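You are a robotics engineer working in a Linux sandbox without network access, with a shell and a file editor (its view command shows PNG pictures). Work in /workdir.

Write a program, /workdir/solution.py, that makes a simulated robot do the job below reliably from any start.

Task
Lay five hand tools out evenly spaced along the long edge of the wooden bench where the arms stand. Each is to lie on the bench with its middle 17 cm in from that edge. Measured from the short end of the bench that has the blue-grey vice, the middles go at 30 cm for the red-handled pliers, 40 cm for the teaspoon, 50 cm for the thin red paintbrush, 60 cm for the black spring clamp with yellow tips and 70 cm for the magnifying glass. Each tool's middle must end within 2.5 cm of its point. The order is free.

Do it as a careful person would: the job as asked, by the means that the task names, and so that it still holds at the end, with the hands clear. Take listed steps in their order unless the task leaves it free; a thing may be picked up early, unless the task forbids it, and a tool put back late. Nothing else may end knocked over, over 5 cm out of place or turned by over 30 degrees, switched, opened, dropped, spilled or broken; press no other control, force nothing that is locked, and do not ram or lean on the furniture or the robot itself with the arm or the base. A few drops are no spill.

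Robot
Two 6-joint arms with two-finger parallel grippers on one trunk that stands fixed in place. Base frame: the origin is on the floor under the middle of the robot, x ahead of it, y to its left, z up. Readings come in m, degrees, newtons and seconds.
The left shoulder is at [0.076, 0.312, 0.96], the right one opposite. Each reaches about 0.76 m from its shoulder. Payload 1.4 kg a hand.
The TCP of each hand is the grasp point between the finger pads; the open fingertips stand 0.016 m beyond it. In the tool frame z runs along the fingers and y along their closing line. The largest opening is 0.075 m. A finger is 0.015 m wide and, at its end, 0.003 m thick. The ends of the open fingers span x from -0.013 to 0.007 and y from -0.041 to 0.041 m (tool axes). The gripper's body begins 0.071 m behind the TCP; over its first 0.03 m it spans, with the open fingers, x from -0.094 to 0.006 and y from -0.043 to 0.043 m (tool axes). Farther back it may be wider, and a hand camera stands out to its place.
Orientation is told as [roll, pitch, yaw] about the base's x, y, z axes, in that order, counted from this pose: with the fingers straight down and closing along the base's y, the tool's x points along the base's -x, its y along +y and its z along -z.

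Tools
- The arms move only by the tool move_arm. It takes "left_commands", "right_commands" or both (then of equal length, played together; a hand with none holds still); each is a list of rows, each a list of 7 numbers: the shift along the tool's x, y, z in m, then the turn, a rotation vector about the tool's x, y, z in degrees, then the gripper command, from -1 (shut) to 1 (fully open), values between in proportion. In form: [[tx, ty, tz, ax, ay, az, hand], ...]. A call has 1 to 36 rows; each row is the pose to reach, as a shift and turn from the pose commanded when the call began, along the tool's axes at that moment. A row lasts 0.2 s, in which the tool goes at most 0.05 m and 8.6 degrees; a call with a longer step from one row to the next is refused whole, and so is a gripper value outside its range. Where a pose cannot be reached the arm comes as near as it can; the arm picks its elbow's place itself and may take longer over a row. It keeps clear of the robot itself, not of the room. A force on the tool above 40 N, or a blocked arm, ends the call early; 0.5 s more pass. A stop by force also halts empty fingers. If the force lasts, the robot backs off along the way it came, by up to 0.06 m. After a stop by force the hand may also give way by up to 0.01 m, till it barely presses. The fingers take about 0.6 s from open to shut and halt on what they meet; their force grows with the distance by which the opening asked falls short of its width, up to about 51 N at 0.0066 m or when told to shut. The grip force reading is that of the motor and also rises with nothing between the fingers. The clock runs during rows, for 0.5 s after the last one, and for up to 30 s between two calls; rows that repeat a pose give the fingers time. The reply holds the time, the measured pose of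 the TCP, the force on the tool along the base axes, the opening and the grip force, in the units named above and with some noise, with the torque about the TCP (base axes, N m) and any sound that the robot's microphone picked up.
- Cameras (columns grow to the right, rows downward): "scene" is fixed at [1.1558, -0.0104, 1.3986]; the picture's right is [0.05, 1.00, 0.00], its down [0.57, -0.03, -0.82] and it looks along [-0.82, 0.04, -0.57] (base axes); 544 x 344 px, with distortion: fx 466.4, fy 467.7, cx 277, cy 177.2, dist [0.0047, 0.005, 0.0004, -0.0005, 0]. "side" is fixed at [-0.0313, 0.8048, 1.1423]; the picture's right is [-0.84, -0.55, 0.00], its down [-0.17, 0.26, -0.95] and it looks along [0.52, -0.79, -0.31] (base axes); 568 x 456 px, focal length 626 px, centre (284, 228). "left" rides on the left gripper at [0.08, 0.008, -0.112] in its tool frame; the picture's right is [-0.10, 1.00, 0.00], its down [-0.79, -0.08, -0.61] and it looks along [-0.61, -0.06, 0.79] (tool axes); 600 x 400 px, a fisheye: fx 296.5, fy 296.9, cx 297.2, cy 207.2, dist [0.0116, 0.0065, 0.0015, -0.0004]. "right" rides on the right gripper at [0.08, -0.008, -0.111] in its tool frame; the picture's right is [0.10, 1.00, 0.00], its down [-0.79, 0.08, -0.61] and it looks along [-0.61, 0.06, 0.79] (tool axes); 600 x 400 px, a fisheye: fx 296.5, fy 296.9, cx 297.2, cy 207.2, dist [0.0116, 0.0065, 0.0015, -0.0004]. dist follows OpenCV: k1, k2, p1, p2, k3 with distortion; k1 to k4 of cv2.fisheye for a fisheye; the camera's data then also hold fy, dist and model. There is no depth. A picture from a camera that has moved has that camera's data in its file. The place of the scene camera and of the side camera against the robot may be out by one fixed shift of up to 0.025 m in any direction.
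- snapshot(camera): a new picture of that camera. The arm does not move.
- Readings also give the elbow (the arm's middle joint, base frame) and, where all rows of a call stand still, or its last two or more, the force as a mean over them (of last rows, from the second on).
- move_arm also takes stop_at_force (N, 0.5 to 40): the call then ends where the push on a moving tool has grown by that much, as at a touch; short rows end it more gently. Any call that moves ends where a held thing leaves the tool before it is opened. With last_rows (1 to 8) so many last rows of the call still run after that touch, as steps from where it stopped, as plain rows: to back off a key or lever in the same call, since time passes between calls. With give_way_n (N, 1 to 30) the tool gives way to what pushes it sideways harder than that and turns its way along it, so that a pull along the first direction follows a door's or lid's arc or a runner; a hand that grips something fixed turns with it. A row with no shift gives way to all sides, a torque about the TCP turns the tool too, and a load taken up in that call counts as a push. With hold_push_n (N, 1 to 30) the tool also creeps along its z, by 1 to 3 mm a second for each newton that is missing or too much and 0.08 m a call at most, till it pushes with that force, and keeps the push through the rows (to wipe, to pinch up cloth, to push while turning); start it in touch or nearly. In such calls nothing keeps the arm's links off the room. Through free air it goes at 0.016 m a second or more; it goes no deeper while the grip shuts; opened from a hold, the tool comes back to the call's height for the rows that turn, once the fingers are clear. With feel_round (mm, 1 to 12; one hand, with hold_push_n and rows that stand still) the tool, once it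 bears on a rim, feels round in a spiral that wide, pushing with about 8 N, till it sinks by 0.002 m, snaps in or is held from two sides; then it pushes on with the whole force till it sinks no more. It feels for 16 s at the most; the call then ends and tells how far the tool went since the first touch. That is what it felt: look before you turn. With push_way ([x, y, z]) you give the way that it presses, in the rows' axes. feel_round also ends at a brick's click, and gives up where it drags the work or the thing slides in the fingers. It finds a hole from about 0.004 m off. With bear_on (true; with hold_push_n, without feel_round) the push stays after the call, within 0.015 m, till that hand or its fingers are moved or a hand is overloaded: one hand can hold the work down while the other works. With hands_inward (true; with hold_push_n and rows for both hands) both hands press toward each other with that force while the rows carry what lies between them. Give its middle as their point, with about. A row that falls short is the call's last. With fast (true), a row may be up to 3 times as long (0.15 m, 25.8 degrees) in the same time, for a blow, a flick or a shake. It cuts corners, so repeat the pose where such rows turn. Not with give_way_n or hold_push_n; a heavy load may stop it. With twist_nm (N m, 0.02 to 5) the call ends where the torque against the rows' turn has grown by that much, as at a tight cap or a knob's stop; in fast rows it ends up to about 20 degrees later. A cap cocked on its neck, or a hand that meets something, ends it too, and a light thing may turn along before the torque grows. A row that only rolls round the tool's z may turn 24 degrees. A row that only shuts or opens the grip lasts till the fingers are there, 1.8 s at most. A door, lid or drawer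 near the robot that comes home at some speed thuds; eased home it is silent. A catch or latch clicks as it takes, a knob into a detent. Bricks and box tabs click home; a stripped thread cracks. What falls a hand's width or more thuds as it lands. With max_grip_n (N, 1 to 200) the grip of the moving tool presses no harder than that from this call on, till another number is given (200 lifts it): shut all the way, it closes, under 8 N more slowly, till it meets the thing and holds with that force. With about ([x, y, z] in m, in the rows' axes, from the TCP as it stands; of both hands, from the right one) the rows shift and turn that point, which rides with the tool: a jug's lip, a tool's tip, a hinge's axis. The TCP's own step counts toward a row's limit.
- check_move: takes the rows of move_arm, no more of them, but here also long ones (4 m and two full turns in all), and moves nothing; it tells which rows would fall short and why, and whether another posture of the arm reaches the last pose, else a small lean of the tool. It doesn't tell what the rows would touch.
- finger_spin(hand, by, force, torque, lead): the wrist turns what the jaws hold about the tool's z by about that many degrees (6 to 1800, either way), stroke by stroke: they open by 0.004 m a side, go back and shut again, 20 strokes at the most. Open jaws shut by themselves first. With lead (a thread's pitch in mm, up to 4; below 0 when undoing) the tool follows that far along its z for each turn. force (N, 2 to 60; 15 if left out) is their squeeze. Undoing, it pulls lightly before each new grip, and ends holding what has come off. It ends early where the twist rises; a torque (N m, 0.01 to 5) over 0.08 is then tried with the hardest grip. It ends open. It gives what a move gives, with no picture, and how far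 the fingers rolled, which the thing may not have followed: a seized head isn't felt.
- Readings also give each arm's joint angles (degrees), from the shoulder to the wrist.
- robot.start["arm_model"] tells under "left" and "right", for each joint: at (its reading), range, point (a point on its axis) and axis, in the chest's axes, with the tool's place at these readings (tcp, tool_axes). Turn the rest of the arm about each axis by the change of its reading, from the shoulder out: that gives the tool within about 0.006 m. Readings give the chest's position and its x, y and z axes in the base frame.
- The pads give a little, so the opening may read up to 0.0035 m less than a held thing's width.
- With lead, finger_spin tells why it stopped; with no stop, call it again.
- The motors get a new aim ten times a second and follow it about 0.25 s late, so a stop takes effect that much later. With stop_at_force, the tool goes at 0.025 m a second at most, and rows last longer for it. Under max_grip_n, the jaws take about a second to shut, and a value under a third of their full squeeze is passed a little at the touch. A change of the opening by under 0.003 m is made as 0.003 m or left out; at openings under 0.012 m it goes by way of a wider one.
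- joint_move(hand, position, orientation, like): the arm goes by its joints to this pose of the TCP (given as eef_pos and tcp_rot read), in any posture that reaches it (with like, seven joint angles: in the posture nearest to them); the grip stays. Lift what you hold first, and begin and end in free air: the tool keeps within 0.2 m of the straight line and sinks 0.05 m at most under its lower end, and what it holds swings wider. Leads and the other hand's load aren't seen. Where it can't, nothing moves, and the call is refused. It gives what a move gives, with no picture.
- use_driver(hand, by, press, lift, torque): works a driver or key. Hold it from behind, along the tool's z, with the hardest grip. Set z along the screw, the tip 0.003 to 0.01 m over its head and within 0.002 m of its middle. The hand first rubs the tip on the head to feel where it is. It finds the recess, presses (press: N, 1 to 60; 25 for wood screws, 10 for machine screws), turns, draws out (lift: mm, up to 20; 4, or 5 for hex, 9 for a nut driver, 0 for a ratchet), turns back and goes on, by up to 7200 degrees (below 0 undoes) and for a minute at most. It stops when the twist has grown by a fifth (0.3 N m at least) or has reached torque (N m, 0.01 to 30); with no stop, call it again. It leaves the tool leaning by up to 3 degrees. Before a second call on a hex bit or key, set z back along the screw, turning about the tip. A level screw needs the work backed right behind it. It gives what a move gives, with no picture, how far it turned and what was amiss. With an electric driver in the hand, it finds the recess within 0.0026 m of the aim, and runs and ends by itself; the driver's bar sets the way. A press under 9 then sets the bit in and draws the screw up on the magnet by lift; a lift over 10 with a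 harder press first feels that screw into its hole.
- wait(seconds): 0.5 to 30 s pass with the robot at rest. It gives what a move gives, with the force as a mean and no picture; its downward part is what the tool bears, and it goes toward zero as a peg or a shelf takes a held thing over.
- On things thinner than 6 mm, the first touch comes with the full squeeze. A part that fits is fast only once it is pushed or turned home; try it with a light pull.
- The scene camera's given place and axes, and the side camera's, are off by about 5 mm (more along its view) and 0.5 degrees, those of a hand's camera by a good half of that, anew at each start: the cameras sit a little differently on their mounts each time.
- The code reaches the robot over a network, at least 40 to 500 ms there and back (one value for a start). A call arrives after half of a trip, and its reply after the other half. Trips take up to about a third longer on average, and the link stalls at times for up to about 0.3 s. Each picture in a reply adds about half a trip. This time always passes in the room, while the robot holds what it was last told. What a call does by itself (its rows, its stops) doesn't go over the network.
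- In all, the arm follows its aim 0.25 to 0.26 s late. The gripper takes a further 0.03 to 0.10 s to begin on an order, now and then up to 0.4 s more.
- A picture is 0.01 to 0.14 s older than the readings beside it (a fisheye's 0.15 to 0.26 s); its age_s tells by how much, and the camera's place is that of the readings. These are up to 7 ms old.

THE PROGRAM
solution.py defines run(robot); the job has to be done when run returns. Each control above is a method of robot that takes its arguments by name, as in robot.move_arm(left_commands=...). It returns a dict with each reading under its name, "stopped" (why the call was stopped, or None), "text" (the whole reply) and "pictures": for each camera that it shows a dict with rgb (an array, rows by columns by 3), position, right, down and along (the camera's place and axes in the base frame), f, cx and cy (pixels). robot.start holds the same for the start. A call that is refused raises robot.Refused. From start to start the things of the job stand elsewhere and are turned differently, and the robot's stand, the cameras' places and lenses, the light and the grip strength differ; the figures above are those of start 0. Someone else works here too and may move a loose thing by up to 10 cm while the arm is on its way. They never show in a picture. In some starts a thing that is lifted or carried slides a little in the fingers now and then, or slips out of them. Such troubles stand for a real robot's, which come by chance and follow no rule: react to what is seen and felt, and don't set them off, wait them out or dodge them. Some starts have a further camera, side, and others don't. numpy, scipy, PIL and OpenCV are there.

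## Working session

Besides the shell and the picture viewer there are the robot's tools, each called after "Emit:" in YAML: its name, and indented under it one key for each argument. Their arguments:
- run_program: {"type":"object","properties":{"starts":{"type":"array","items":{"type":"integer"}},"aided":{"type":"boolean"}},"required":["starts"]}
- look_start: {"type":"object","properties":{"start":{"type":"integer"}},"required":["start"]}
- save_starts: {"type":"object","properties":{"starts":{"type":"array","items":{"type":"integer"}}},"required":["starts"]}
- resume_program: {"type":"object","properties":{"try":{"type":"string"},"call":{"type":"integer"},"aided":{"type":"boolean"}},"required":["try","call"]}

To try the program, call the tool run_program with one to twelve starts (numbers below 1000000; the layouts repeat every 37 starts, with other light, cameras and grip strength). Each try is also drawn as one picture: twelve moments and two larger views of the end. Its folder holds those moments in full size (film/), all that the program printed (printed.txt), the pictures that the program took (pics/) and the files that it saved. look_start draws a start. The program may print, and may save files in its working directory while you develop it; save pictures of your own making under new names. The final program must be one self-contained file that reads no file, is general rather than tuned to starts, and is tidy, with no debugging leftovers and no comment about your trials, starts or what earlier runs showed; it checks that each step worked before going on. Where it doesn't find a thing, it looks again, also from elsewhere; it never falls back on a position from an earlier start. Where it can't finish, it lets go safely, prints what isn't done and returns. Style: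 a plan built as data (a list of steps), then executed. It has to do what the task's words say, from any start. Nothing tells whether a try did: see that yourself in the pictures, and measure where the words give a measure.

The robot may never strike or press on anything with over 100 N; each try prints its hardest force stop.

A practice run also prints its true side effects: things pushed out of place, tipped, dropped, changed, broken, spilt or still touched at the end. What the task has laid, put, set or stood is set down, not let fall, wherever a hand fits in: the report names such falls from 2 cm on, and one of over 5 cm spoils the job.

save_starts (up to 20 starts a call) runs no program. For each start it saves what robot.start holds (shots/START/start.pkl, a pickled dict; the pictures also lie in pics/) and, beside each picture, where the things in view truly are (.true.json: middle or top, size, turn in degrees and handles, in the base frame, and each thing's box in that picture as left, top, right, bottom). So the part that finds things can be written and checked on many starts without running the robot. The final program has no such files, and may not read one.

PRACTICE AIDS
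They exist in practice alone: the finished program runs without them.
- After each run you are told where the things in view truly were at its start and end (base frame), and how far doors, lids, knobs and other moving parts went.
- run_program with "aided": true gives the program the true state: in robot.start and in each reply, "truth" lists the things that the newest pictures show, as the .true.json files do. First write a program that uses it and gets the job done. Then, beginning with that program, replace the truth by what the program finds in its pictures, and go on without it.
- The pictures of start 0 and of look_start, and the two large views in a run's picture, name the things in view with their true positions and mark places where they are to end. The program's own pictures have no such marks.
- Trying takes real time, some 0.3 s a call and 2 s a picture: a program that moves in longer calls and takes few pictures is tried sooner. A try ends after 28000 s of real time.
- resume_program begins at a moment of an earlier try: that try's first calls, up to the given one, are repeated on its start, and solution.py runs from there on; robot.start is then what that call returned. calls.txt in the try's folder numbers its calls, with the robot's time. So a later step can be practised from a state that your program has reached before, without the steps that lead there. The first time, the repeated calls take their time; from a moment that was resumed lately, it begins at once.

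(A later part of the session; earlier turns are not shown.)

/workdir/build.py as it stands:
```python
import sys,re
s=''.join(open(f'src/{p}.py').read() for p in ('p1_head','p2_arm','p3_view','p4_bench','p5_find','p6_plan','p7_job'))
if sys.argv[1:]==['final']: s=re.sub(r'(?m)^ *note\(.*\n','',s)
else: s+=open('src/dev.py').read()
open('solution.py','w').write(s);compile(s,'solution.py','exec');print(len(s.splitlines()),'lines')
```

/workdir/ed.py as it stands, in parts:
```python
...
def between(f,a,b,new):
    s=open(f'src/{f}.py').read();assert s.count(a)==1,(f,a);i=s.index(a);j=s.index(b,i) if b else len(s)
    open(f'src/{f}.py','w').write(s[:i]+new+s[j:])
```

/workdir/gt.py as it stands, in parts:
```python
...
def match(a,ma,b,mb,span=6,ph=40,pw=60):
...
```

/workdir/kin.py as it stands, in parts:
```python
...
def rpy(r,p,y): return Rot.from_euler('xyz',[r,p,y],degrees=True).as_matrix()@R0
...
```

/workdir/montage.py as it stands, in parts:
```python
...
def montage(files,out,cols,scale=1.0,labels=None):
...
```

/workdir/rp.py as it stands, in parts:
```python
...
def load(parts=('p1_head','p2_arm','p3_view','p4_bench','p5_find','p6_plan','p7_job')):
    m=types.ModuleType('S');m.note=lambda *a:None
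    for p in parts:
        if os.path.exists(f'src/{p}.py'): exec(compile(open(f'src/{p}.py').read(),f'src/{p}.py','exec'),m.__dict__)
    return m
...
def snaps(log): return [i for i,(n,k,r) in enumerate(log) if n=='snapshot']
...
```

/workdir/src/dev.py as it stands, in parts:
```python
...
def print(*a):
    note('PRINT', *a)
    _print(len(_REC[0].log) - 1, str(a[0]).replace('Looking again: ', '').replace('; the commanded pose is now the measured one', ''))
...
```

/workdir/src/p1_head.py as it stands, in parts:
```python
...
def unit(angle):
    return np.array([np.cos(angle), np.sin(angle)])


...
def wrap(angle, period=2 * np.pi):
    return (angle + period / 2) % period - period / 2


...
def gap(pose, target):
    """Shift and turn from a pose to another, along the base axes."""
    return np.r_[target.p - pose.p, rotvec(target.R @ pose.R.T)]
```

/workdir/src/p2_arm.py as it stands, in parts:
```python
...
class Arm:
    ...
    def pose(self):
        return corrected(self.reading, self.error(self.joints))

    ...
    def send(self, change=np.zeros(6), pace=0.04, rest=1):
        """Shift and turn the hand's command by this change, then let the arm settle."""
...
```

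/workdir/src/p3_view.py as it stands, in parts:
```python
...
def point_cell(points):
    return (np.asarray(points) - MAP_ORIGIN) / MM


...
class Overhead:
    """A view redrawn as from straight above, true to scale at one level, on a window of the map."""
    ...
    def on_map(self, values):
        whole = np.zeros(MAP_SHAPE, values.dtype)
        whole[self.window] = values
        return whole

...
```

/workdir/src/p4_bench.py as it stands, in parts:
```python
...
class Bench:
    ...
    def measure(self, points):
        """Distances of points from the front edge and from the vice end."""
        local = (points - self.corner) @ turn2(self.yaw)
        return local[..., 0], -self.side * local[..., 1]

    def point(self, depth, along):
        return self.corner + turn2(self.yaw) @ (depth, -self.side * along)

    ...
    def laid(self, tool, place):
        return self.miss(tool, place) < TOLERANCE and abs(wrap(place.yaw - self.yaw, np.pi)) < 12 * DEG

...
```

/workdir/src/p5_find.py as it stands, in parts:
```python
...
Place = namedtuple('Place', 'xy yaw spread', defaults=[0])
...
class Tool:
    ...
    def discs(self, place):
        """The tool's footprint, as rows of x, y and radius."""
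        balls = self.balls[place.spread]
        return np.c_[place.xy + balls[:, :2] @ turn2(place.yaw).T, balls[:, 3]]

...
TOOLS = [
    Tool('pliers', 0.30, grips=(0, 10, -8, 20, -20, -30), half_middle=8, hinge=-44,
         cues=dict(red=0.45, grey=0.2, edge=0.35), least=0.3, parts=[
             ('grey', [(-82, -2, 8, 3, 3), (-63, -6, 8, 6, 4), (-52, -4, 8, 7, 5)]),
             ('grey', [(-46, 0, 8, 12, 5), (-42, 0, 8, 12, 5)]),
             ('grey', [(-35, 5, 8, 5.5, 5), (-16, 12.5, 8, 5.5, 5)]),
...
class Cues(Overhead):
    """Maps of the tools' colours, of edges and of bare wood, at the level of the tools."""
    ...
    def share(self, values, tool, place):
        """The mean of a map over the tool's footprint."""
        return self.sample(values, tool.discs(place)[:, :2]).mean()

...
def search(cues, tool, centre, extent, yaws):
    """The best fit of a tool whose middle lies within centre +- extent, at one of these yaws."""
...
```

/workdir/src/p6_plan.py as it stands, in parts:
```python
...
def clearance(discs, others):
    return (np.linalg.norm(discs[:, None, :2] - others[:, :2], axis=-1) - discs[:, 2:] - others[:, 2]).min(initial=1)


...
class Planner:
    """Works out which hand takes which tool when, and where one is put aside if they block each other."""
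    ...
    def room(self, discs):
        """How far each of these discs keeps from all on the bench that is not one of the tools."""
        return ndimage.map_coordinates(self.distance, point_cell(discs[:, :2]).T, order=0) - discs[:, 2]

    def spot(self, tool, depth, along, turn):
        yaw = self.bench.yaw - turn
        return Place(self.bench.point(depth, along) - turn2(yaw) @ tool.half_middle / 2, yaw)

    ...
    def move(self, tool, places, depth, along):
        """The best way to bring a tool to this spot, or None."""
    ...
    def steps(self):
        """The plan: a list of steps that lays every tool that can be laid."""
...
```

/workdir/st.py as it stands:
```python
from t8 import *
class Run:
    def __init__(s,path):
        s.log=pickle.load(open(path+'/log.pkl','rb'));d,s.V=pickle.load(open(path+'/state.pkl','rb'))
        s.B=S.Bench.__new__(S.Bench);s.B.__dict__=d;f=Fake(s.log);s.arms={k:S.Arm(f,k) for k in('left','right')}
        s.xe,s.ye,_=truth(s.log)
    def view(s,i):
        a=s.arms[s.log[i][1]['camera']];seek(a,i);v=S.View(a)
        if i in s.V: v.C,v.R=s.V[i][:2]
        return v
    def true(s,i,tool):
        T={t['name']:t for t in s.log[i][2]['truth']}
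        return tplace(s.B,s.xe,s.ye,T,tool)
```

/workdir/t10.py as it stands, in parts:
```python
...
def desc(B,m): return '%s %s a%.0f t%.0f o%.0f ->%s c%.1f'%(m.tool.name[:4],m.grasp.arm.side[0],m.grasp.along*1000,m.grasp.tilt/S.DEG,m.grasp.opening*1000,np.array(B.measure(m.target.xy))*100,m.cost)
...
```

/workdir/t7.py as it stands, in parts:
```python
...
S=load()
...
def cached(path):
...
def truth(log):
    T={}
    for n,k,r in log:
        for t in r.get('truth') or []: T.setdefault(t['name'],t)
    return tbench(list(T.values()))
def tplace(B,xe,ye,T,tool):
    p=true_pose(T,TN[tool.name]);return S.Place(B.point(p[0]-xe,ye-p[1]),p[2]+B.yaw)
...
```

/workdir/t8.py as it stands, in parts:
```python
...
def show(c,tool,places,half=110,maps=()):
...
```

Emit:
resume_program:
  try: "011_start87"
  call: 28
  aided: true

```text
start 87: the program ran to its end; ended at 558 s after 298 calls; force stops 0; side effects: none; picture: runs/014_start87/film.png
truly, at the start (base frame, m): pliers middle [0.533, 0.268, 0.758], turned 160.0 degrees; bare bench strip top [0.505, -0.15, 0.75], turned 90.0 degrees; teaspoon middle [0.545, 0.148, 0.757], turned -165.0 degrees; flux brush middle [0.546, 0.046, 0.753], turned 160.0 degrees; spring clamp middle [0.498, -0.066, 0.763], turned -165.0 degrees; magnifying glass middle [0.547, -0.27, 0.759], turned -145.0 degrees
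truly, at the end (base frame, m): pliers middle [0.544, 0.341, 0.758], turned 179.0 degrees; bare bench strip top [0.505, -0.15, 0.75], turned 90.0 degrees; teaspoon middle [0.552, 0.24, 0.757], turned 177.0 degrees; flux brush middle [0.546, 0.139, 0.753], turned -180.0 degrees; spring clamp middle [0.549, 0.026, 0.763], turned -178.0 degrees; magnifying glass middle [0.541, -0.06, 0.759], turned -180.0 degrees; butane can middle [0.68, 0.3, 0.833], turned 90.0 degrees
truly, parts that move: lilac case lid turns from 0 (shut) to 105 (open) degrees: -0 at the start, -0 to -0 on the way, -0 at the end; vice jaw slides from 0 (shut) to 38 (open) mm: 0 at the start, 0 to 0 on the way, 0 at the end; torch gas knob turns from 0 (shut) to 120 (open) degrees: 0 at the start, 0 to 0 on the way, 0 at the end; torch igniter button slides from 0 (shut) to 5 (open) mm: -0 at the start, -0 to -0 on the way, -0 at the end; third hand swivel turns from -80 (shut) to 80 (open) degrees: 0 at the start, 0 to 0 on the way, 0 at the end; third hand arm turns from -25 (shut) to 50 (open) degrees: 0 at the start, 0 to 0 on the way, 0 at the end; third hand jaw turns from 0 (shut) to 10 (open) degrees: -0 at the start, -0 to -0 on the way, -0 at the end; lamp button slides from 0 (shut) to 3 (open) mm: -0 at the start, -0 to -0 on the way, -0 at the end
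39 the left arm was stopped: stopped in row 4 (left hand): the held thing left the tool.
148 the right hand does not meet the bench where it should.
298 Done: all five tools lie in the row.
```

```bash
cd /workdir && cat runs/014_start87/notes.txt | cut -c1-250
```

```text
 25 edge [0.3 0.3 0.3 0.3 0.3 0.3 0.3 0.3] 16
 25 survey pliers s0.66 v0.97 (155.4 314.8 -3.6) spread 28
 25 survey spring s0.50 v1.00 (114.0 686.4 15.3)
 25 survey magnif s0.47 v1.00 (166.3 909.2 34.8)
 25 survey paintb s0.67 v0.94 (166.0 595.1 -19.9)
 25 survey teaspo s0.50 v1.00 (166.6 491.4 14.6)
 25 plan teas l a5 t28 o36 ->(170.0 400.0 0.0) c1.0 | pain l a-20 t28 o36 ->(170.0 500.0 0.0) c1.1 | spri r a-32 t28 o75 ->(170.0 589.5 0.0) c1.0 | magn r a5 t28 o44 ->(165.0 700.0 0.0) c1.1 | plie l a-20 t28 o75 ->(170.0 304.0 0.0) c1.4
 27 sight teaspo s0.56 v1.00 (167.1 491.5 15.3) (166.6 491.4 14.6) true (165.0 492.0 15.0) z7.0 tilt 0
 29 sight teaspo s0.55 v1.00 (167.1 491.3 15.1) (167.1 491.5 15.3) true (165.0 492.0 15.0) z7.0 tilt 0
 36 touch True [-1.3  0.6  0.1]
 37 width 5.8 5.8
 39 PRINT Looking again: the left arm was stopped: stopped in row 4 (left hand): the held thing left the tool; the commanded pose is now the measured one.
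 64 survey pliers s0.67 v1.00 (155.4 314.7 -3.9) spread 28
 64 survey spring s0.51 v1.00 (114.0 686.2 15.1)
 64 survey magnif s0.48 v0.99 (166.9 909.2 35.0)
 64 survey paintb s0.66 v1.00 (166.0 595.1 -19.9)
 64 survey teaspo s0.49 v1.00 (178.5 489.2 17.5)
 64 plan teas l a-5 t22 o35 ->(170.0 400.0 0.0) c1.1 | pain l a-20 t28 o36 ->(170.0 500.0 0.0) c1.1 | spri r a-32 t28 o75 ->(170.0 589.5 0.0) c1.0 | magn r a5 t28 o44 ->(165.0 700.0 0.0) c1.1 | plie l a-20 t28 o75 ->(170.0 304.0 0.0) c1.4
 67 sight teaspo s0.56 v1.00 (178.0 489.3 17.5) (178.5 489.2 17.5) true (178.0 489.0 16.0) z7.0 tilt 13
 69 sight teaspo s0.55 v1.00 (178.0 489.3 17.5) (178.0 489.3 17.5) true (178.0 489.0 16.0) z7.0 tilt 13
 77 touch True [ 1.2 -0.3  0.4]
 78 width 5. 5.2
 80 width 5.2 5.2
 84 width 5.2 5.2
 92 touch True [1.6 0.4 0.1]
 92 width 5.2 5.2
 97 sight teaspo s0.56 v1.00 (173.0 400.3 -1.7) (170.0 400.0 0.0) true (172.0 400.0 -3.0) z7.0 tilt 13
 99 sight paintb s0.66 v1.00 (168.2 596.4 -19.9) (166.0 595.1 -19.9) true (166.0 594.0 -20.0) z3.0 tilt 1
101 sight paintb s0.66 v1.00 (168.2 596.2 -20.2) (168.2 596.4 -19.9) true (166.0 594.0 -20.0) z3.0 tilt 1
109 touch True [ 0.   0.3 -0.3]
110 width 5.4 6.5
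112 width 5.4 6.5
116 width 5.4 6.5
123 touch True [0.8 0.3 0.6]
123 width 5.4 6.5
128 sight paintb s0.70 v1.00 (167.5 502.3 0.2) (170.0 500.0 0.0) true (166.0 501.0 0.0) z3.0 tilt 9
131 sight spring s0.53 v1.00 (115.5 684.3 15.1) (114.0 686.2 15.1) true (112.5 685.5 15.0) z13.0 tilt 1
133 sight spring s0.48 v1.00 (115.1 684.3 15.1) (115.5 684.3 15.1) true (112.5 685.5 15.0) z13.0 tilt 1
139 touch True [-0.1 -0.4  3.3]
140 width 56.8 50.8
142 width 56.8 50.8
146 width 56.8 50.8
148 touch True [ 0.8  1.8 16.4]
148 PRINT Looking again: the right hand does not meet the bench where it should.
148 width 56.8 50.8
150 width 56.8 50.8
152 width 56.6 50.8
184 survey pliers s0.66 v0.95 (155.4 314.8 -3.6) spread 28
184 survey spring s0.49 v0.99 (116.0 685.7 14.6)
184 survey magnif s0.45 v0.94 (163.5 905.4 39.8)
184 survey paintb s0.65 v1.00 (166.5 501.8 0.4)
184 survey teaspo s0.54 v0.91 (172.6 400.6 -2.2)
184 plan spri l a-32 t22 o75 ->(170.0 589.5 0.0) c1.1 | magn r a5 t28 o44 ->(165.0 700.0 0.0) c1.2 | plie l a-20 t28 o75 ->(170.0 304.0 0.0) c1.4
186 sight spring s0.52 v1.00 (117.5 685.8 14.2) (116.0 685.7 14.6) true (115.9 685.4 14.0) z13.0 tilt 1
188 sight spring s0.47 v1.00 (117.6 685.8 13.7) (117.5 685.8 14.2) true (115.9 685.4 14.0) z13.0 tilt 1
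196 touch True [ 0.3  1.  -0.2]
197 width 56.5 50.8
199 width 56.5 50.8
202 width 56.5 50.8
209 touch True [ 0.5 -0.1  0.8]
209 width 56.5 50.8
214 sight spring s0.46 v1.00 (170.4 593.7 1.2) (170.0 589.5 0.0) true (168.3 592.8 2.0) z13.0 tilt 1
217 sight magnif s0.54 v1.00 (167.5 908.3 34.6) (163.5 905.4 39.8) true (167.0 910.0 35.0) z9.0 tilt 0
219 sight magnif s0.58 v0.73 (168.2 907.5 34.8) (167.5 908.3 34.6) true (167.0 910.0 35.0) z9.0 tilt 0
226 touch True [0.1 0.2 1.6]
227 width 18.7 14.
229 width 18.7 14.
233 width 18.7 14.
240 touch True [-0.1 -0.5  1.3]
240 width 18.7 14.
245 sight magnif s0.50 v0.82 (161.5 698.5 -0.5) (165.0 700.0 0.0) true (161.0 700.0 0.0) z9.0 tilt 0
249 sight pliers s0.70 v1.00 (156.4 315.4 -3.6) spread 28 (155.4 314.8 -3.6) spread 28 true (154.2 303.7 9.0) z8.0 tilt 1
251 sight pliers s0.67 v0.93 (156.4 315.1 -3.4) spread 28 (156.4 315.4 -3.6) spread 28 true (154.2 303.7 9.0) z8.0 tilt 1
259 touch True [-1.6  0.3 -0.2]
260 width 48.2 36.
262 width 48.2 36.
264 width 48.2 36.
272 touch True [0.6 0.5 0.2]
272 width 48.2 36.
277 sight pliers s0.74 v1.00 (163.5 307.0 -1.0) (170.0 304.0 0.0) true (163.9 306.8 -1.0) z8.0 tilt 1
298 survey pliers s0.66 v0.96 (163.1 307.1 -1.2)
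298 survey spring s0.49 v0.96 (170.9 593.0 1.6)
298 survey magnif s0.49 v0.94 (161.4 699.3 -0.0)
298 survey paintb s0.71 v0.91 (165.5 501.3 -0.0)
298 survey teaspo s0.50 v1.00 (172.6 400.6 -1.7)
298 plan []
298 PRINT Done: all five tools lie in the row.
10 mm from 14 mm from 9 mm from 5 mm from 3 mm from cpu 71 s
peak 313 MB
```

View /workdir/runs/014_start87/film.png

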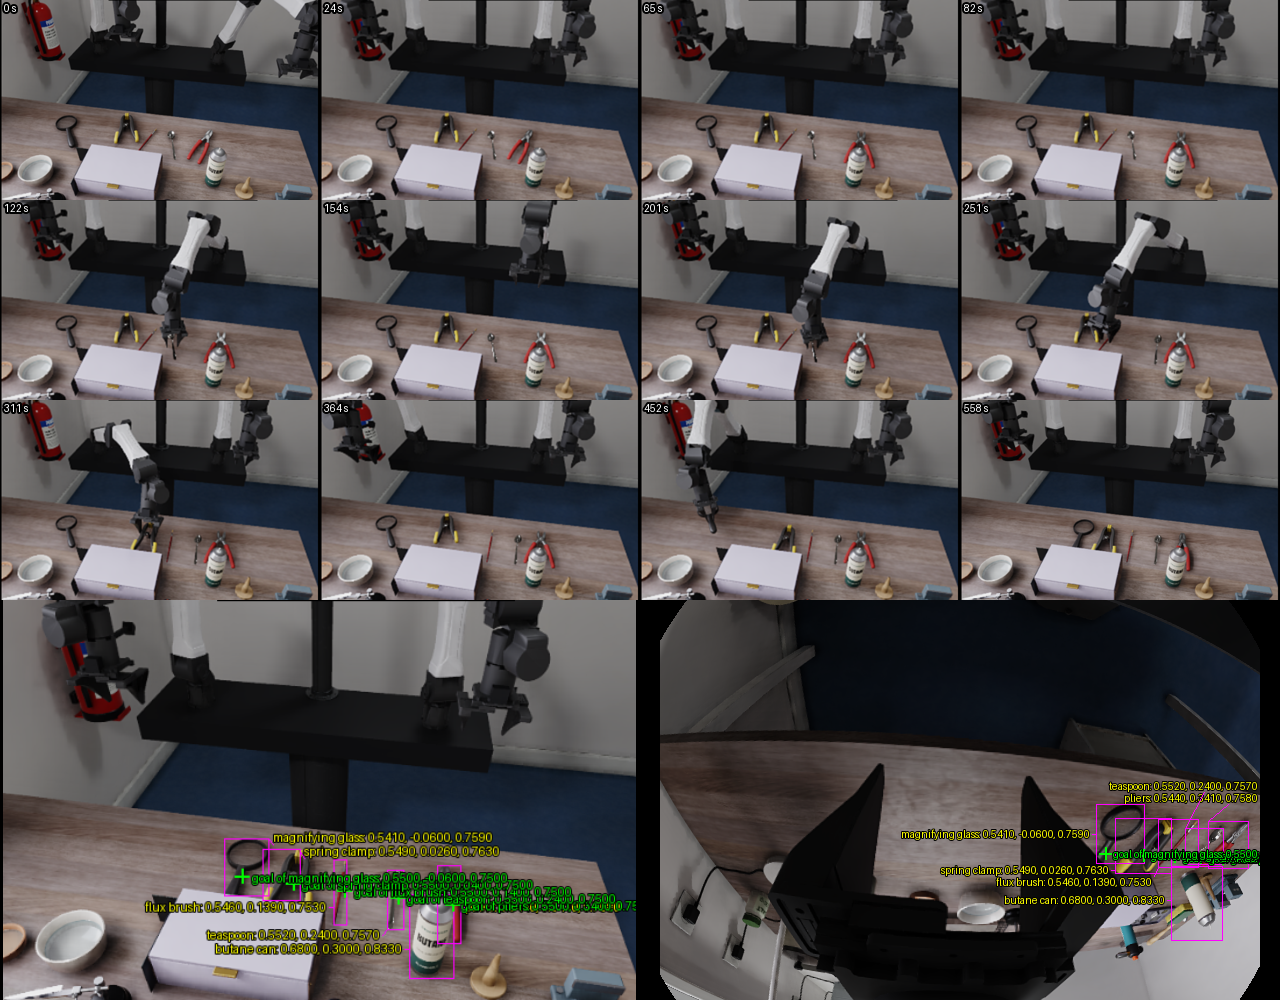

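```bash
cd /workdir && cat lg.py; python lg.py runs/014_start87 138 162
```

```text
import pickle,sys,numpy as np
from kin import rpy
np.set_printoptions(precision=1,suppress=True,linewidth=170,floatmode='fixed')
log=pickle.load(open(sys.argv[1]+'/log.pkl','rb'));last=log[0][2]
for i,(n,k,r) in enumerate(log):
    if int(sys.argv[2])<=i<=int(sys.argv[3]):
        if n=='move_arm':
            key=[a for a in k if 'commands' in a][0];s=key[:-9];row=np.array(k[key][-1]);R=rpy(*last[s+'_tcp_rot'])
            print(i,s[0],len(k[key]),'cmd',R@row[:3]*1000,'got',(np.array(r[s+'_eef_pos'])-last[s+'_eef_pos'])*1000,'at',np.array(r[s+'_eef_pos'])*1000,np.array(r[s+'_tcp_rot']),'F',np.array(r[s+'_force']),'w%.1f'%(r[s+'_gripper_width']*1000),(r['stopped'] or '')[:60])
        else: print(i,n)
    if 'left_eef_pos' in r: last=r
138 r 1 cmd [ 0.0  0.0 -3.0] got [ 0.0  0.0 -0.1] at [471.8 -50.6 767.9] [ -1.3 -27.9  16.9] F [-2.8 -0.6  2.6] w75.0 
139 r 1 cmd [ 0.0  0.0 -3.0] got [ 0.0  0.0 -0.2] at [471.8 -50.6 767.7] [ -1.3 -27.9  16.9] F [-2.7 -2.5  4.1] w74.9 
140 r 4 cmd [0.0 0.0 0.0] got [1.8 1.6 0.3] at [473.6 -49.0 768.0] [ -1.1 -28.5  16.9] F [-2.7 -1.6  3.4] w56.8 
141 r 4 cmd [-0.3 -0.2 34.2] got [-11.7  -7.8   7.3] at [461.9 -56.8 775.3] [ -2.1 -25.0  17.3] F [-0.5  0.1 -3.4] w56.8 
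142 r 4 cmd [11.4  7.6 26.9] got [11.8  8.2 28.7] at [473.7 -48.6 804.0] [ -1.0 -28.5  16.9] F [ 0.4  1.1 -4.1] w56.8 
143 r 7 cmd [ 11.2 101.3  -0.4] got [ 15.6 102.8  15.1] at [489.3  54.2 819.1] [  0.4 -29.1   1.2] F [-6.2 -6.2 -1.2] w56.8 
144 r 2 cmd [ -4.4  -1.5 -15.5] got [ -2.8  -0.5 -12.4] at [486.5  53.7 806.7] [ -0.7 -28.6   1.5] F [-1.1 -1.0  0.8] w56.8 
145 r 3 cmd [38.3 -0.9 -2.5] got [ 36.6  -1.2 -10.4] at [523.1  52.5 796.3] [ -1.5 -27.6   1.6] F [-8.1 -7.4  0.0] w56.8 
146 r 2 cmd [1.7 0.3 7.9] got [ 0.6 -0.6  3.5] at [523.7  51.9 799.8] [ -1.6 -27.9   2.1] F [-1.7 -0.6 -2.0] w56.8 
147 r 3 cmd [  0.7   0.5 -12.0] got [  0.2   0.7 -11.3] at [523.9  52.6 788.5] [ -1.3 -28.0   2.0] F [-4.0 -3.4 -1.5] w56.8 
148 r 2 cmd [ 0.6  0.2 -8.5] got [ 1.9  2.1 -2.6] at [525.8  54.7 785.9] [ -0.5 -28.4   1.7] F [-6.0 -3.5 -0.7] w56.8 
149 r 3 cmd [-0.2 -0.1 18.3] got [-1.0 -1.5 10.4] at [524.8  53.2 796.3] [ -0.9 -28.0   1.9] F [ 1.7  2.2 -1.4] w56.8 
150 r 2 cmd [0.8 1.4 7.9] got [ 1.1  1.0 10.8] at [525.9  54.2 807.1] [ -0.5 -28.3   1.5] F [ 2.0  1.0 -1.2] w56.8 
151 r 4 cmd [-41.1  -0.1  -0.6] got [-40.9  -1.5  -4.5] at [485.0  52.7 802.6] [ -0.4 -27.9   1.5] F [ 6.8  6.8 -0.7] w56.6 
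152 r 7 cmd [ -13.5 -103.1   -0.4] got [ -14.5 -102.4   -1.2] at [470.5 -49.7 801.4] [ -1.9 -28.0  16.8] F [ 3.7  3.7 -2.1] w56.6 
153 r 3 cmd [  0.0   0.0 -12.0] got [ 3.0  2.2 -1.1] at [473.5 -47.5 800.3] [ -1.5 -29.1  16.6] F [1.4 1.7 0.7] w56.6 
154 r 3 cmd [ -1.8  -1.3 -12.0] got [-1.7 -0.4 -9.1] at [471.8 -47.9 791.2] [ -1.3 -28.7  16.7] F [ 0.4 -0.3  0.5] w56.6 
155 r 3 cmd [ -0.7  -1.0 -12.0] got [ -0.9  -1.2 -11.7] at [470.9 -49.1 779.5] [ -1.4 -28.2  16.8] F [-0.1  0.0  0.7] w56.6 
156 r 2 cmd [-0.1 -0.3 -6.6] got [ 0.1  0.5 -6.0] at [471.0 -48.6 773.5] [ -1.4 -28.3  16.8] F [-2.9 -0.8  1.9] w56.6 
157 r 1 cmd [-0.1 -0.5 -3.6] got [-1.2 -1.7 -4.2] at [469.8 -50.3 769.3] [ -1.8 -27.8  16.8] F [-2.9 -1.9  1.0] w56.6 
158 r 1 cmd [ 0.6  0.5 -3.0] got [ 0.1  0.3 -0.3] at [469.9 -50.0 769.0] [ -1.8 -27.8  16.8] F [-4.3 -3.1  1.6] w56.6 
159 r 1 cmd [ 0.6  0.3 -3.0] got [4.9 2.4 0.1] at [474.8 -47.6 769.1] [ -2.0 -29.0  16.7] F [-0.7 -0.6  1.5] w56.6 
160 r 4 cmd [0.0 0.0 0.0] got [ 3.4 -1.6  0.4] at [478.2 -49.2 769.5] [ -2.2 -29.5  16.7] F [-0.9 -0.9  2.4] w74.6 
161 r 5 cmd [-0.4 -0.3 39.8] got [-6.6 -3.0 22.4] at [471.6 -52.2 791.9] [ -2.6 -27.9  17.0] F [ 0.0 -0.3 -1.1] w74.6 
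162 r 3 cmd [ 6.2  2.7 17.4] got [ 5.7  3.3 16.2] at [477.3 -48.9 808.1] [ -2.3 -28.9  16.8] F [ 0.1 -1.7 -2.4] w74.6 
```

```bash
cd /workdir && python -c "
import pickle
log=pickle.load(open('runs/014_start87/log.pkl','rb'))
for i in (133,146,147,148,149):
    r=log[i][2];print(i,list(r.get('pictures',{})),[ (t['name'],t.get('centre'),t.get('tilt')) for t in r.get('truth') or [] if 'clamp' in t['name']], r.get('right_joint angles'))
T={t['name']:t for n,k,r in log for t in r.get('truth') or []}
for n,t in T.items(): print(n,{k:v for k,v in t.items() if k in('centre','size','yaw','top')})
"
```

```text
133 ['right'] [('spring clamp', [0.498, -0.066, 0.763], 1)] None
146 [] [('spring clamp', [0.544, 0.029, 0.791], 2)] [39.9, 74.3, 0.0, 28.5, 55.5, 107.9, 34.7]
147 [] [('spring clamp', [0.545, 0.029, 0.78], 2)] [39.9, 73.9, 0.0, 31.8, 52.4, 107.8, 34.8]
148 [] [('spring clamp', [0.547, 0.032, 0.778], 1)] [39.8, 73.9, 0.0, 32.6, 50.8, 107.5, 34.8]
149 [] [('spring clamp', [0.545, 0.03, 0.787], 2)] [39.8, 74.0, 0.0, 29.9, 54.0, 107.5, 34.7]
pliers {'centre': [0.544, 0.341, 0.758], 'size': [0.173, 0.04, 0.016], 'yaw': 179.0}
bare bench strip {'top': [0.505, -0.15, 0.75], 'size': [1.24, 0.24], 'yaw': 90.0}
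teaspoon {'centre': [0.552, 0.24, 0.757], 'size': [0.14, 0.029, 0.014], 'yaw': 177.0}
flux brush {'centre': [0.546, 0.139, 0.753], 'size': [0.162, 0.007, 0.007], 'yaw': -180.0}
spring clamp {'centre': [0.549, 0.026, 0.763], 'size': [0.152, 0.043, 0.023], 'yaw': -178.0}
magnifying glass {'centre': [0.541, -0.06, 0.759], 'size': [0.19, 0.083, 0.018], 'yaw': -180.0}
butane can {'centre': [0.68, 0.3, 0.833], 'size': [0.052, 0.052, 0.166], 'yaw': 90.0}
ring cone {'centre': [0.7, 0.4, 0.789], 'size': [0.056, 0.056, 0.078], 'yaw': 90.0}
lilac case lid {'centre': [0.722, 0.004, 0.822]}
lilac case {'centre': [0.721, 0.004, 0.784], 'size': [0.249, 0.136, 0.068], 'yaw': 90.0}
butane blowtorch {'centre': [0.865, 0.16, 0.821], 'size': [0.093, 0.062, 0.143], 'yaw': 90.0}
vice jaw {'centre': [0.774, 0.54, 0.803]}
torch igniter button {'centre': [0.865, 0.175, 0.897]}
felt tray {'centre': [0.91, 0.33, 0.756], 'size': [0.15, 0.11, 0.012], 'yaw': 90.0}
steel heat shield {'centre': [0.739, -0.145, 0.785], 'size': [0.046, 0.135, 0.07], 'yaw': 90.0}
quench bowl {'centre': [0.755, -0.275, 0.773], 'size': [0.104, 0.101, 0.046], 'yaw': 90.0}
brush pot {'centre': [0.71, -0.53, 0.792], 'size': [0.058, 0.058, 0.085], 'yaw': 90.0}
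flux dish {'centre': [0.77, -0.4, 0.76], 'size': [0.074, 0.072, 0.021], 'yaw': 90.0}
bench lamp {'centre': [0.81, -0.626, 0.985], 'size': [0.293, 0.305, 0.471], 'yaw': 90.0}
wide silver ring {'centre': [0.89, 0.28, 0.76], 'size': [0.021, 0.021, 0.012], 'yaw': 90.0}
silver ingot {'centre': [0.89, 0.33, 0.76], 'size': [0.03, 0.014, 0.012], 'yaw': 170.0}
third hand swivel {'centre': [0.84, -0.171, 0.818]}
third hand stand {'centre': [0.84, -0.171, 0.781], 'size': [0.062, 0.062, 0.062], 'yaw': 90.0}
torch gas knob {'centre': [0.865, 0.2, 0.875]}
silver disc {'centre': [0.887, 0.375, 0.755], 'size': [0.025, 0.025, 0.001], 'yaw': 90.0}
third hand arm {'centre': [0.86, -0.201, 0.818]}
third hand jaw {'centre': [0.87, -0.238, 0.826]}
lamp button {'centre': [0.764, -0.666, 0.776]}
vice crank {'centre': [0.849, 0.557, 0.797]}
sponge {'centre': [0.9, 0.46, 0.766]}
```

```bash
cd /workdir && cat > t24.py <<'E'
# all descent steps in the logs: commanded vs. sunk, by height over the final touch
import pickle,sys,glob,numpy as np,re
from kin import rpy
rows=[]
for p in sorted(glob.glob('runs/0[01]*_start*/notes.txt')):
    d=p[:-10]
    if int(d[5:8])<7: continue
    try: log=pickle.load(open(d+'/log.pkl','rb'))
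    except Exception: continue
    for l in open(p):
        m=re.match(r'\s*(\d+) touch (\w+) \[(.*)\]',l)
        if not m: continue
        i=int(m.group(1));off=float(m.group(3).split()[-1]);seq=[]
        k=i
        while log[k][0]=='move_arm':
            key=[a for a in log[k][1] if 'commands' in a][0];s=key[:-9]
            prev=next(log[j][2] for j in range(k-1,-1,-1) if s+'_eef_pos' in log[j][2])
            cmd=(rpy(*prev[s+'_tcp_rot'])@np.array(log[k][1][key][-1][:3]))[2]*1000;got=(log[k][2][s+'_eef_pos'][2]-prev[s+'_eef_pos'][2])*1000
            rws=log[k][1][key]
            if len(rws)>1 and rws[-1]==rws[-2]: break
            seq.append((cmd,got,log[k][2][s+'_eef_pos'][2]*1000));k-=1
        seq=seq[::-1];z=seq[-1][2]-off
        rows.append((d,i,off,[(c,g,h-z) for c,g,h in seq]))
pickle.dump(rows,open('v/desc.pkl','wb'))
print(len(rows),'offsets',np.percentile([r[2] for r in rows],[0,1,5,50,95,99,100]))
for d,i,off,seq in rows:
    moved=False;flag=False
    for c,g,h in seq:
        if -g>=0.4*-c: moved=True
        elif moved and h>4.5: flag=True
    if flag or abs(off)>3.5: print(d[5:],i,off,' '.join('%.1f/%.1f@%.1f'%(-c,-g,h) for c,g,h in seq))
E
python t24.py
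```

```text
181 offsets [-3.6  -3.34 -2.2   0.1   1.9   7.96 16.4 ]
007_start2 39 -2.4 12.0/10.8@26.0 12.0/7.8@18.2 8.1/8.9@9.3 3.7/1.2@8.1 3.1/7.0@1.1 3.0/1.4@-0.3 3.0/1.5@-1.8 3.0/0.4@-2.2 3.0/0.2@-2.4
007_start2 241 -3.6 12.0/9.1@27.8 12.0/11.4@16.4 7.1/6.8@9.6 3.8/3.8@5.8 3.0/2.3@3.5 3.0/3.2@0.3 3.0/3.6@-3.3 3.0/0.3@-3.6 3.0/-0.0@-3.6
007_start2 281 -3.5 12.0/10.5@26.4 12.0/9.8@16.6 7.2/8.9@7.7 3.0/0.9@6.8 3.0/3.9@2.9 3.0/2.0@0.9 3.0/4.0@-3.1 3.0/0.3@-3.4 3.0/0.1@-3.5
007_start9 87 1.1 12.0/7.8@33.3 12.0/15.3@18.0 8.1/9.6@8.4 3.2/0.6@7.8 3.0/4.0@3.8 3.0/2.1@1.7 3.0/0.3@1.4 3.0/0.3@1.1
007_start9 139 -1.8 12.0/7.1@33.8 12.0/12.0@21.8 10.0/12.3@9.5 3.7/3.5@6.0 3.0/0.5@5.5 3.0/2.8@2.7 3.0/4.2@-1.5 3.0/0.1@-1.6 3.0/0.2@-1.8
011_start121 40 -1.6 12.0/8.4@26.8 12.0/11.0@15.8 6.9/9.4@6.4 3.0/0.9@5.5 3.0/2.7@2.8 3.0/3.1@-0.3 3.0/1.1@-1.4 3.0/0.2@-1.6
011_start6 126 11.4 12.0/9.3@25.1 11.6/10.9@14.2 6.1/2.4@11.8 4.9/0.4@11.4
011_start87 176 7.1 12.0/14.6@21.1 9.6/5.9@15.2 6.6/7.5@7.7 3.0/0.3@7.4 3.0/0.3@7.1
013_start0 150 0.0 12.0/7.3@35.0 12.0/12.6@22.4 10.2/13.0@9.4 3.8/0.7@8.7 3.4/2.1@6.6 3.0/2.7@3.9 3.0/2.2@1.7 3.0/1.4@0.3 3.0/-0.0@0.3 3.0/0.3@0.0
013_start1 70 0.1 12.0/7.2@28.3 12.0/10.9@17.4 7.7/11.3@6.1 3.0/-0.0@6.1 3.0/2.6@3.5 3.0/3.0@0.5 3.0/0.4@0.1 3.0/-0.0@0.1
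013_start87 97 -0.5 12.0/9.1@27.2 12.0/15.8@11.4 4.7/1.8@9.6 3.8/3.2@6.4 3.0/4.9@1.5 3.0/1.7@-0.2 3.0/0.1@-0.3 3.0/0.2@-0.5
013_start87 143 0.9 12.0/15.2@24.3 11.1/10.7@13.6 5.8/3.5@10.1 4.0/4.3@5.8 3.0/0.2@5.6 3.0/4.4@1.2 3.0/0.1@1.1 3.0/0.2@0.9
014_start87 148 16.4 12.0/11.3@19.0 8.5/2.6@16.4
014_start87 196 -0.2 12.0/11.5@24.2 11.1/11.3@12.9 5.5/5.0@7.9 3.0/0.8@7.1 3.0/3.9@3.2 3.0/2.5@0.7 3.0/0.4@0.3 3.0/0.5@-0.2
```

```bash
cd /workdir && python - <<'E'
from ed import *
between('p2_arm','        stalled, allowed = 0, 0.018 ','        return False','''        stalled = 0
        while self.pose.p[2] > target.p[2] - beyond:
            before, change = self.reading.p[2], gap(self.pose, target)
            height = -change[2]
            step = np.clip(0.5 * (height - 0.002), 0.003, 0.012)
            change *= 0.6 if height > 0.004 else 0
            self.send(np.r_[change[:2], -step, change[3:]], 0.006, rest=0)
            sunk = before - self.reading.p[2]
            stalled = stalled + step - sunk if sunk < 0.4 * step else 0
            if stalled > np.clip(1.5 * height, 0.004, 0.018):       # the joints also stick in free air
                return True
''')
E
cat ed.py; sed -n '/def touch_down/,$p' src/p2_arm.py; python build.py
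cat > t25.py <<'E'
from st import *
F=[]
R=Run('runs/014_start87');i=184
idx=[k for k in snaps(R.log) if k<=i][-8:]
cues=[S.Cues(R.view(k),R.B) for k in idx];tool=S.TOOLS[2]
T={t['name']:t for n,k,r in R.log[:i+1] for t in r.get('truth') or []};tp=tplace(R.B,R.xe,R.ye,T,tool)
orig=S.refine
def rf(c,t,p):
    f=orig(c,t,p);print('start',err(p,tp),'->',err(f.place,tp),'%.3f'%f.score);return f
S.refine=rf;S.note=lambda *a:None
f=S.search(cues,tool,(R.B.point(.16,.5)[0],0),(.17,.7),np.arange(0,360,6)*S.DEG)
for d in range(-6,9,2):
    ring=tp.xy-0.0535*S.unit(tp.yaw);y=tp.yaw+d*S.DEG;rf(cues,tool,S.Place(ring+0.0535*S.unit(y),y))
cs=sorted(cues,key=lambda c:-c.share(c.sharpness,tool,tp))[:2];ims=[]
for c in cs:
    v=R.view(idx[cues.index(c)]);o=S.Overhead(v,S.TOOL_LEVEL,R.B);c.rgb=o.rgb;c.maps={k:np.float32(m) for k,m in c.maps.items()}
    ims+=show(c,tool,[tp,f.place],maps=('black','grey','edge'))
montage(ims,'v/a.png',5,0.8)
E
python t25.py
```

```text
def sub(f,*pairs):
    s=open(f'src/{f}.py').read()
    for a,b in zip(pairs[::2],pairs[1::2]):
        assert s.count(a)==1,(f,a,s.count(a));s=s.replace(a,b)
    open(f'src/{f}.py','w').write(s)
def between(f,a,b,new):
    s=open(f'src/{f}.py').read();assert s.count(a)==1,(f,a);i=s.index(a);j=s.index(b,i) if b else len(s)
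    open(f'src/{f}.py','w').write(s[:i]+new+s[j:])
    def touch_down(self, target, beyond=0.012):
        """Lower the hand onto the target in shrinking steps, till it stops following; tells whether it did."""
        stalled = 0
        while self.pose.p[2] > target.p[2] - beyond:
            before, change = self.reading.p[2], gap(self.pose, target)
            height = -change[2]
            step = np.clip(0.5 * (height - 0.002), 0.003, 0.012)
            change *= 0.6 if height > 0.004 else 0
            self.send(np.r_[change[:2], -step, change[3:]], 0.006, rest=0)
            sunk = before - self.reading.p[2]
            stalled = stalled + step - sunk if sunk < 0.4 * step else 0
            if stalled > np.clip(1.5 * height, 0.004, 0.018):       # the joints also stick in free air
                return True
        return False


1168 lines
start [-0.6  1.2  1.0] -> [-0.3  5.8  4.8] 0.455
start [-85.6  43.7 127.0] -> [-85.7  43.0 127.0] 0.291
start [-13.1 -34.0 -41.0] -> [-13.9 -34.9 -42.2] 0.271
start [-99.9  26.9 151.0] -> [-100.4   26.0  151.0] 0.292
start [-64.3  53.2 103.0] -> [-66.4  52.2 104.2] 0.281
start [-0.3 -5.6 -6.0] -> [ 0.1  1.1 -0.0] 0.418
start [-0.1 -3.7 -4.0] -> [0.1 1.0 0.1] 0.422
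start [-0.0 -1.9 -2.0] -> [ 0.0  1.1 -0.1] 0.425
start [0.0 0.0 0.0] -> [0.0 1.0 0.0] 0.427
start [-0.0  1.9  2.0] -> [-0.2  5.6  4.6] 0.456
start [-0.1  3.7  4.0] -> [-0.2  5.5  4.7] 0.460
start [-0.3  5.6  6.0] -> [-0.3  5.8  4.8] 0.461
start [-0.5  7.4  8.0] -> [-0.3  5.7  4.9] 0.462
```

View /workdir/v/a.png

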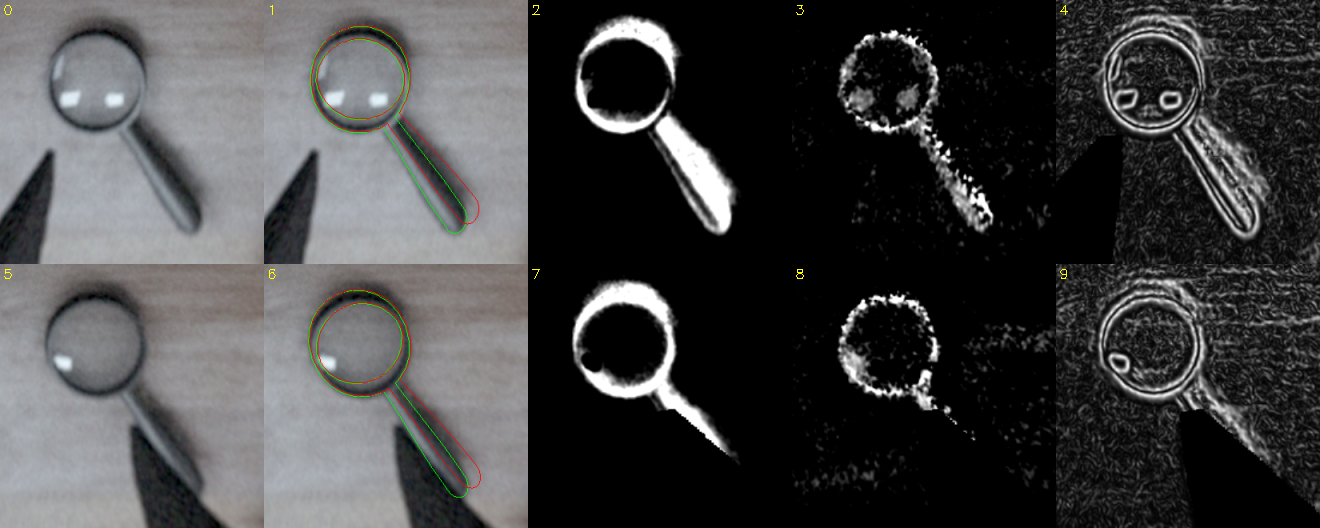

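```bash
cd /workdir && cat > t26.py <<'E'
from t8 import *
S.note=lambda *a:None
def desc(B,m): return '%s %s a%.0f t%.0f o%.0f ->%s c%.1f'%(m.tool.name[:4],m.grasp.arm.side[0],m.grasp.along*1000,m.grasp.tilt/S.DEG,m.grasp.opening*1000,(np.array(B.measure(m.target.xy))*100).round(),m.cost)
N=int(sys.argv[1])
for s in sys.argv[2:]:
    rng=np.random.default_rng(int(s))
    log,arms,V,B=cached(f'runs/004_start{s}');xe,ye,T=truth(log)
    cues=[S.Cues(v,B) for v in V];places={t:tplace(B,xe,ye,T,t) for t in S.TOOLS}
    P=S.Planner(B,list(arms.values()),cues,places,[]);n=0;tm=[]
    while n<N:
        pl=dict(places)
        k=rng.integers(5);t=S.TOOLS[k]
        if rng.random()<.5:
            for u in S.TOOLS[:]:
                if u is not t and rng.random()<.5:
                    q=P.spot(u,.17,u.along,0)
                    if min(S.clearance(u.discs(q),o.discs(a)) for o,a in pl.items() if o is not u)>.006: pl[u]=q
        p=S.Place(pl[t].xy+rng.uniform(.04,.1)*S.unit(rng.uniform(0,7)),pl[t].yaw+rng.uniform(-45,45)*S.DEG)
        d=t.discs(p)
        if B.measure(p.xy)[0]<.03 or P.room(d).min()<0 or min(S.clearance(d,o.discs(a)) for o,a in pl.items() if o is not t)<0.002: continue
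        pl[t]=p;P.places=pl;P.reach={};n+=1
        t0=time.time();st=P.steps();tm.append(time.time()-t0)
        end=dict(pl);end.update({x.move.tool:x.move.target for x in st})
        left=[u.name for u in S.TOOLS if not B.laid(u,end[u])]
        if left or max(x.move.cost for x in st)>2.5 or len(st)>5*sum(not B.laid(u,pl[u]) for u in pl) or tm[-1]>10:
            print(s,'xe%.2f'%xe,t.name[:4],(np.array(B.measure(p.xy))*100).round(),'%.0f'%(S.wrap(p.yaw-B.yaw)/S.DEG),'LEFT' if left else '',left,'%.0fs'%tm[-1],' | '.join(desc(B,x.move) for x in st[::5] if x.move.tool is t or x.move.cost>2),len(st)//5,flush=True)
    print(s,'done, time mean %.1f max %.1f'%(np.mean(tm),max(tm)),flush=True)
E
(timeout 560 python t26.py 25 0 2 4 6 8 14 > o1.txt 2>&1 &) ; timeout 560 python t26.py 25 1 3 5 7 9 16 > o2.txt 2>&1; sleep 5; cat o1.txt o2.txt | cut -c1-230
```

```text
0 xe0.38 teas [21.0 50.0] 54  [] 9s teas r a5 t48 o36 ->[12.0 50.0] c1.4 | teas l a5 t28 o36 ->[17.0 40.0] c1.0 5
0 done, time mean 1.7 max 9.3
2 xe0.38 plie [18.0 45.0] 15  [] 1s plie l a0 t28 o75 ->[17.0 30.0] c2.9 5
2 xe0.38 plie [25.0 38.0] -55  [] 1s plie l a-30 t28 o44 ->[17.0 30.0] c2.8 5
2 xe0.38 teas [18.0 42.0] -24  [] 11s plie l a20 t28 o75 ->[17.0 30.0] c4.1 | teas l a5 t28 o36 ->[17.0 40.0] c1.0 5
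2 done, time mean 1.2 max 11.0
4 xe0.33 teas [13.0 56.0] -26  [] 14s teas l a-5 t28 o18 ->[17.0 40.0] c3.3 4
4 done, time mean 1.4 max 13.7
6 done, time mean 0.8 max 1.2
8 xe0.33 teas [35.0 43.0] 27 LEFT ['teaspoon'] 8s  2
8 done, time mean 1.2 max 8.4
1 done, time mean 0.8 max 1.3
3 done, time mean 1.1 max 1.7
5 done, time mean 0.8 max 1.4
7 done, time mean 0.8 max 1.4
9 xe0.38 magn [22.0 91.0] -8  [] 1s magn r a5 t28 o44 ->[16.0 70.0] c1.1 | teas l a5 t28 o19 ->[17.0 40.0] c2.6 5
9 xe0.38 magn [18.0 97.0] 8  [] 1s magn r a5 t28 o44 ->[16.0 70.0] c1.1 | teas l a5 t28 o19 ->[17.0 40.0] c2.6 5
9 xe0.38 plie [ 8.0 30.0] -50  [] 2s plie l a0 t28 o75 ->[16.0 30.0] c1.4 | teas l a5 t28 o19 ->[17.0 40.0] c2.6 5
9 xe0.38 spri [ 5.0 67.0] -25  [] 1s spri r a-32 t28 o75 ->[16.0 59.0] c1.1 | teas l a5 t28 o19 ->[17.0 40.0] c2.6 5
9 xe0.38 spri [14.0 74.0] 26  [] 1s spri r a-32 t28 o75 ->[16.0 59.0] c1.1 | teas l a5 t28 o19 ->[17.0 40.0] c2.6 5
9 xe0.38 magn [16.0 96.0] 71  [] 1s magn r a5 t28 o44 ->[16.0 70.0] c1.1 | teas l a5 t28 o19 ->[17.0 40.0] c2.6 5
9 xe0.38 spri [ 4.0 61.0] -10  [] 1s spri r a-32 t28 o75 ->[16.0 59.0] c1.1 | teas l a20 t28 o20 ->[17.0 40.0] c2.8 5
9 xe0.38 magn [14.0 88.0] 10  [] 1s magn r a5 t28 o44 ->[16.0 70.0] c1.1 | teas l a5 t28 o19 ->[17.0 40.0] c2.6 5
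9 xe0.38 pain [ 8.0 60.0] 11  [] 1s pain l a-5 t28 o37 ->[17.0 50.0] c1.3 | teas l a5 t28 o19 ->[17.0 40.0] c2.6 5
9 xe0.38 magn [19.0 90.0] 23  [] 1s magn r a5 t28 o44 ->[16.0 70.0] c1.1 | teas l a5 t28 o19 ->[17.0 40.0] c2.6 4
9 xe0.38 magn [ 5.0 91.0] 74  [] 2s magn r a5 t28 o44 ->[16.0 70.0] c1.1 | teas l a5 t28 o19 ->[17.0 40.0] c2.6 5
9 xe0.38 plie [16.0 40.0] -41  [] 2s plie l a0 t28 o75 ->[16.0 30.0] c1.4 | teas l a5 t28 o19 ->[17.0 40.0] c2.6 5
9 xe0.38 plie [13.0 32.0] -36  [] 2s plie l a0 t28 o75 ->[16.0 30.0] c1.4 | teas l a5 t28 o19 ->[17.0 40.0] c2.6 5
9 xe0.38 magn [ 7.0 89.0] 79  [] 2s magn r a5 t28 o44 ->[16.0 70.0] c1.1 | teas l a5 t28 o19 ->[17.0 40.0] c2.6 5
9 done, time mean 1.2 max 2.2
16 xe0.33 teas [29.0 37.0] -28  [] 8s teas l a5 t28 o36 ->[17.0 40.0] c4.7 3
16 done, time mean 1.2 max 7.6
```

```bash
cd /workdir && cat > t27.py <<'E'
# pushes by the other person seen in the logs: jumps of a tool between consecutive truths with no hand shut
import pickle,sys,glob,numpy as np
G=['pliers','teaspoon','flux brush','spring clamp','magnifying glass']
for p in sorted(glob.glob('runs/0*_start*/log.pkl')):
    if int(p[5:8])<int(sys.argv[1]): continue
    try: log=pickle.load(open(p,'rb'))
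    except Exception: continue
    last={};shut=-1;st=[t for _,_,q in log for t in q.get('truth') or [] if t['name']=='bare bench strip']
    if not st: continue
    xe,ye=st[0]['top'][0]-.125,st[0]['top'][1]+.79
    for i,(n,k,r) in enumerate(log):
        if k and any('commands' in a and k[a][-1][6]==-1 for a in k): shut=i
        for t in r.get('truth') or []:
            if t['name'] in G:
                if t['name'] in last:
                    j,u=last[t['name']];d=np.linalg.norm(np.subtract(t['centre'],u['centre']))
                    if d>.02 and shut<j: print(p[5:-8],j,i,t['name'],'(%.0f %.0f %.0f)->(%.0f %.0f %.0f) d%.0f'%((u['centre'][0]-xe)*1e3,(ye-u['centre'][1])*1e3,u['yaw']%360-180,(t['centre'][0]-xe)*1e3,(ye-t['centre'][1])*1e3,t['yaw']%360-180,d*1e3))
                last[t['name']]=i,t
E
python t27.py 3
cat > t28.py <<'E'
from t8 import *
S.note=lambda *a:None
ims=[]
for s in sys.argv[1:]:
    log,arms,V,B=cached(f'runs/004_start{s}');xe,ye,T=truth(log)
    cues=[S.Cues(v,B) for v in V];places={t:tplace(B,xe,ye,T,t) for t in S.TOOLS}
    P=S.Planner(B,list(arms.values()),cues,places,[])
    ov=[S.Overhead(v,S.TOOL_LEVEL,B) for v in V]
    w=[c.on_map(c.sharpness) for c in ov];im=np.dstack([sum(c.on_map(c.rgb[...,k])*a for c,a in zip(ov,w))/(sum(w)+1e-9) for k in(2,1,0)]).astype(np.uint8)
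    im[P.distance==0]=im[P.distance==0]//2+np.uint8([0,0,90])
    i=int(S.point_cell(B.corner)[0]);ims.append(im[i-20:i+440,350:1560])
montage(ims,'v/a.png',1,0.9)
E
python t28.py 9 8
```

```text
Traceback (most recent call last):
  File "/workdir/t27.py", line 8, in <module>
    last={};shut=-1;st=[t for _,_,q in log for t in q.get('truth') or [] if t['name']=='bare bench strip']
                              ^^^^^
ValueError: not enough values to unpack (expected 3, got 2)
```

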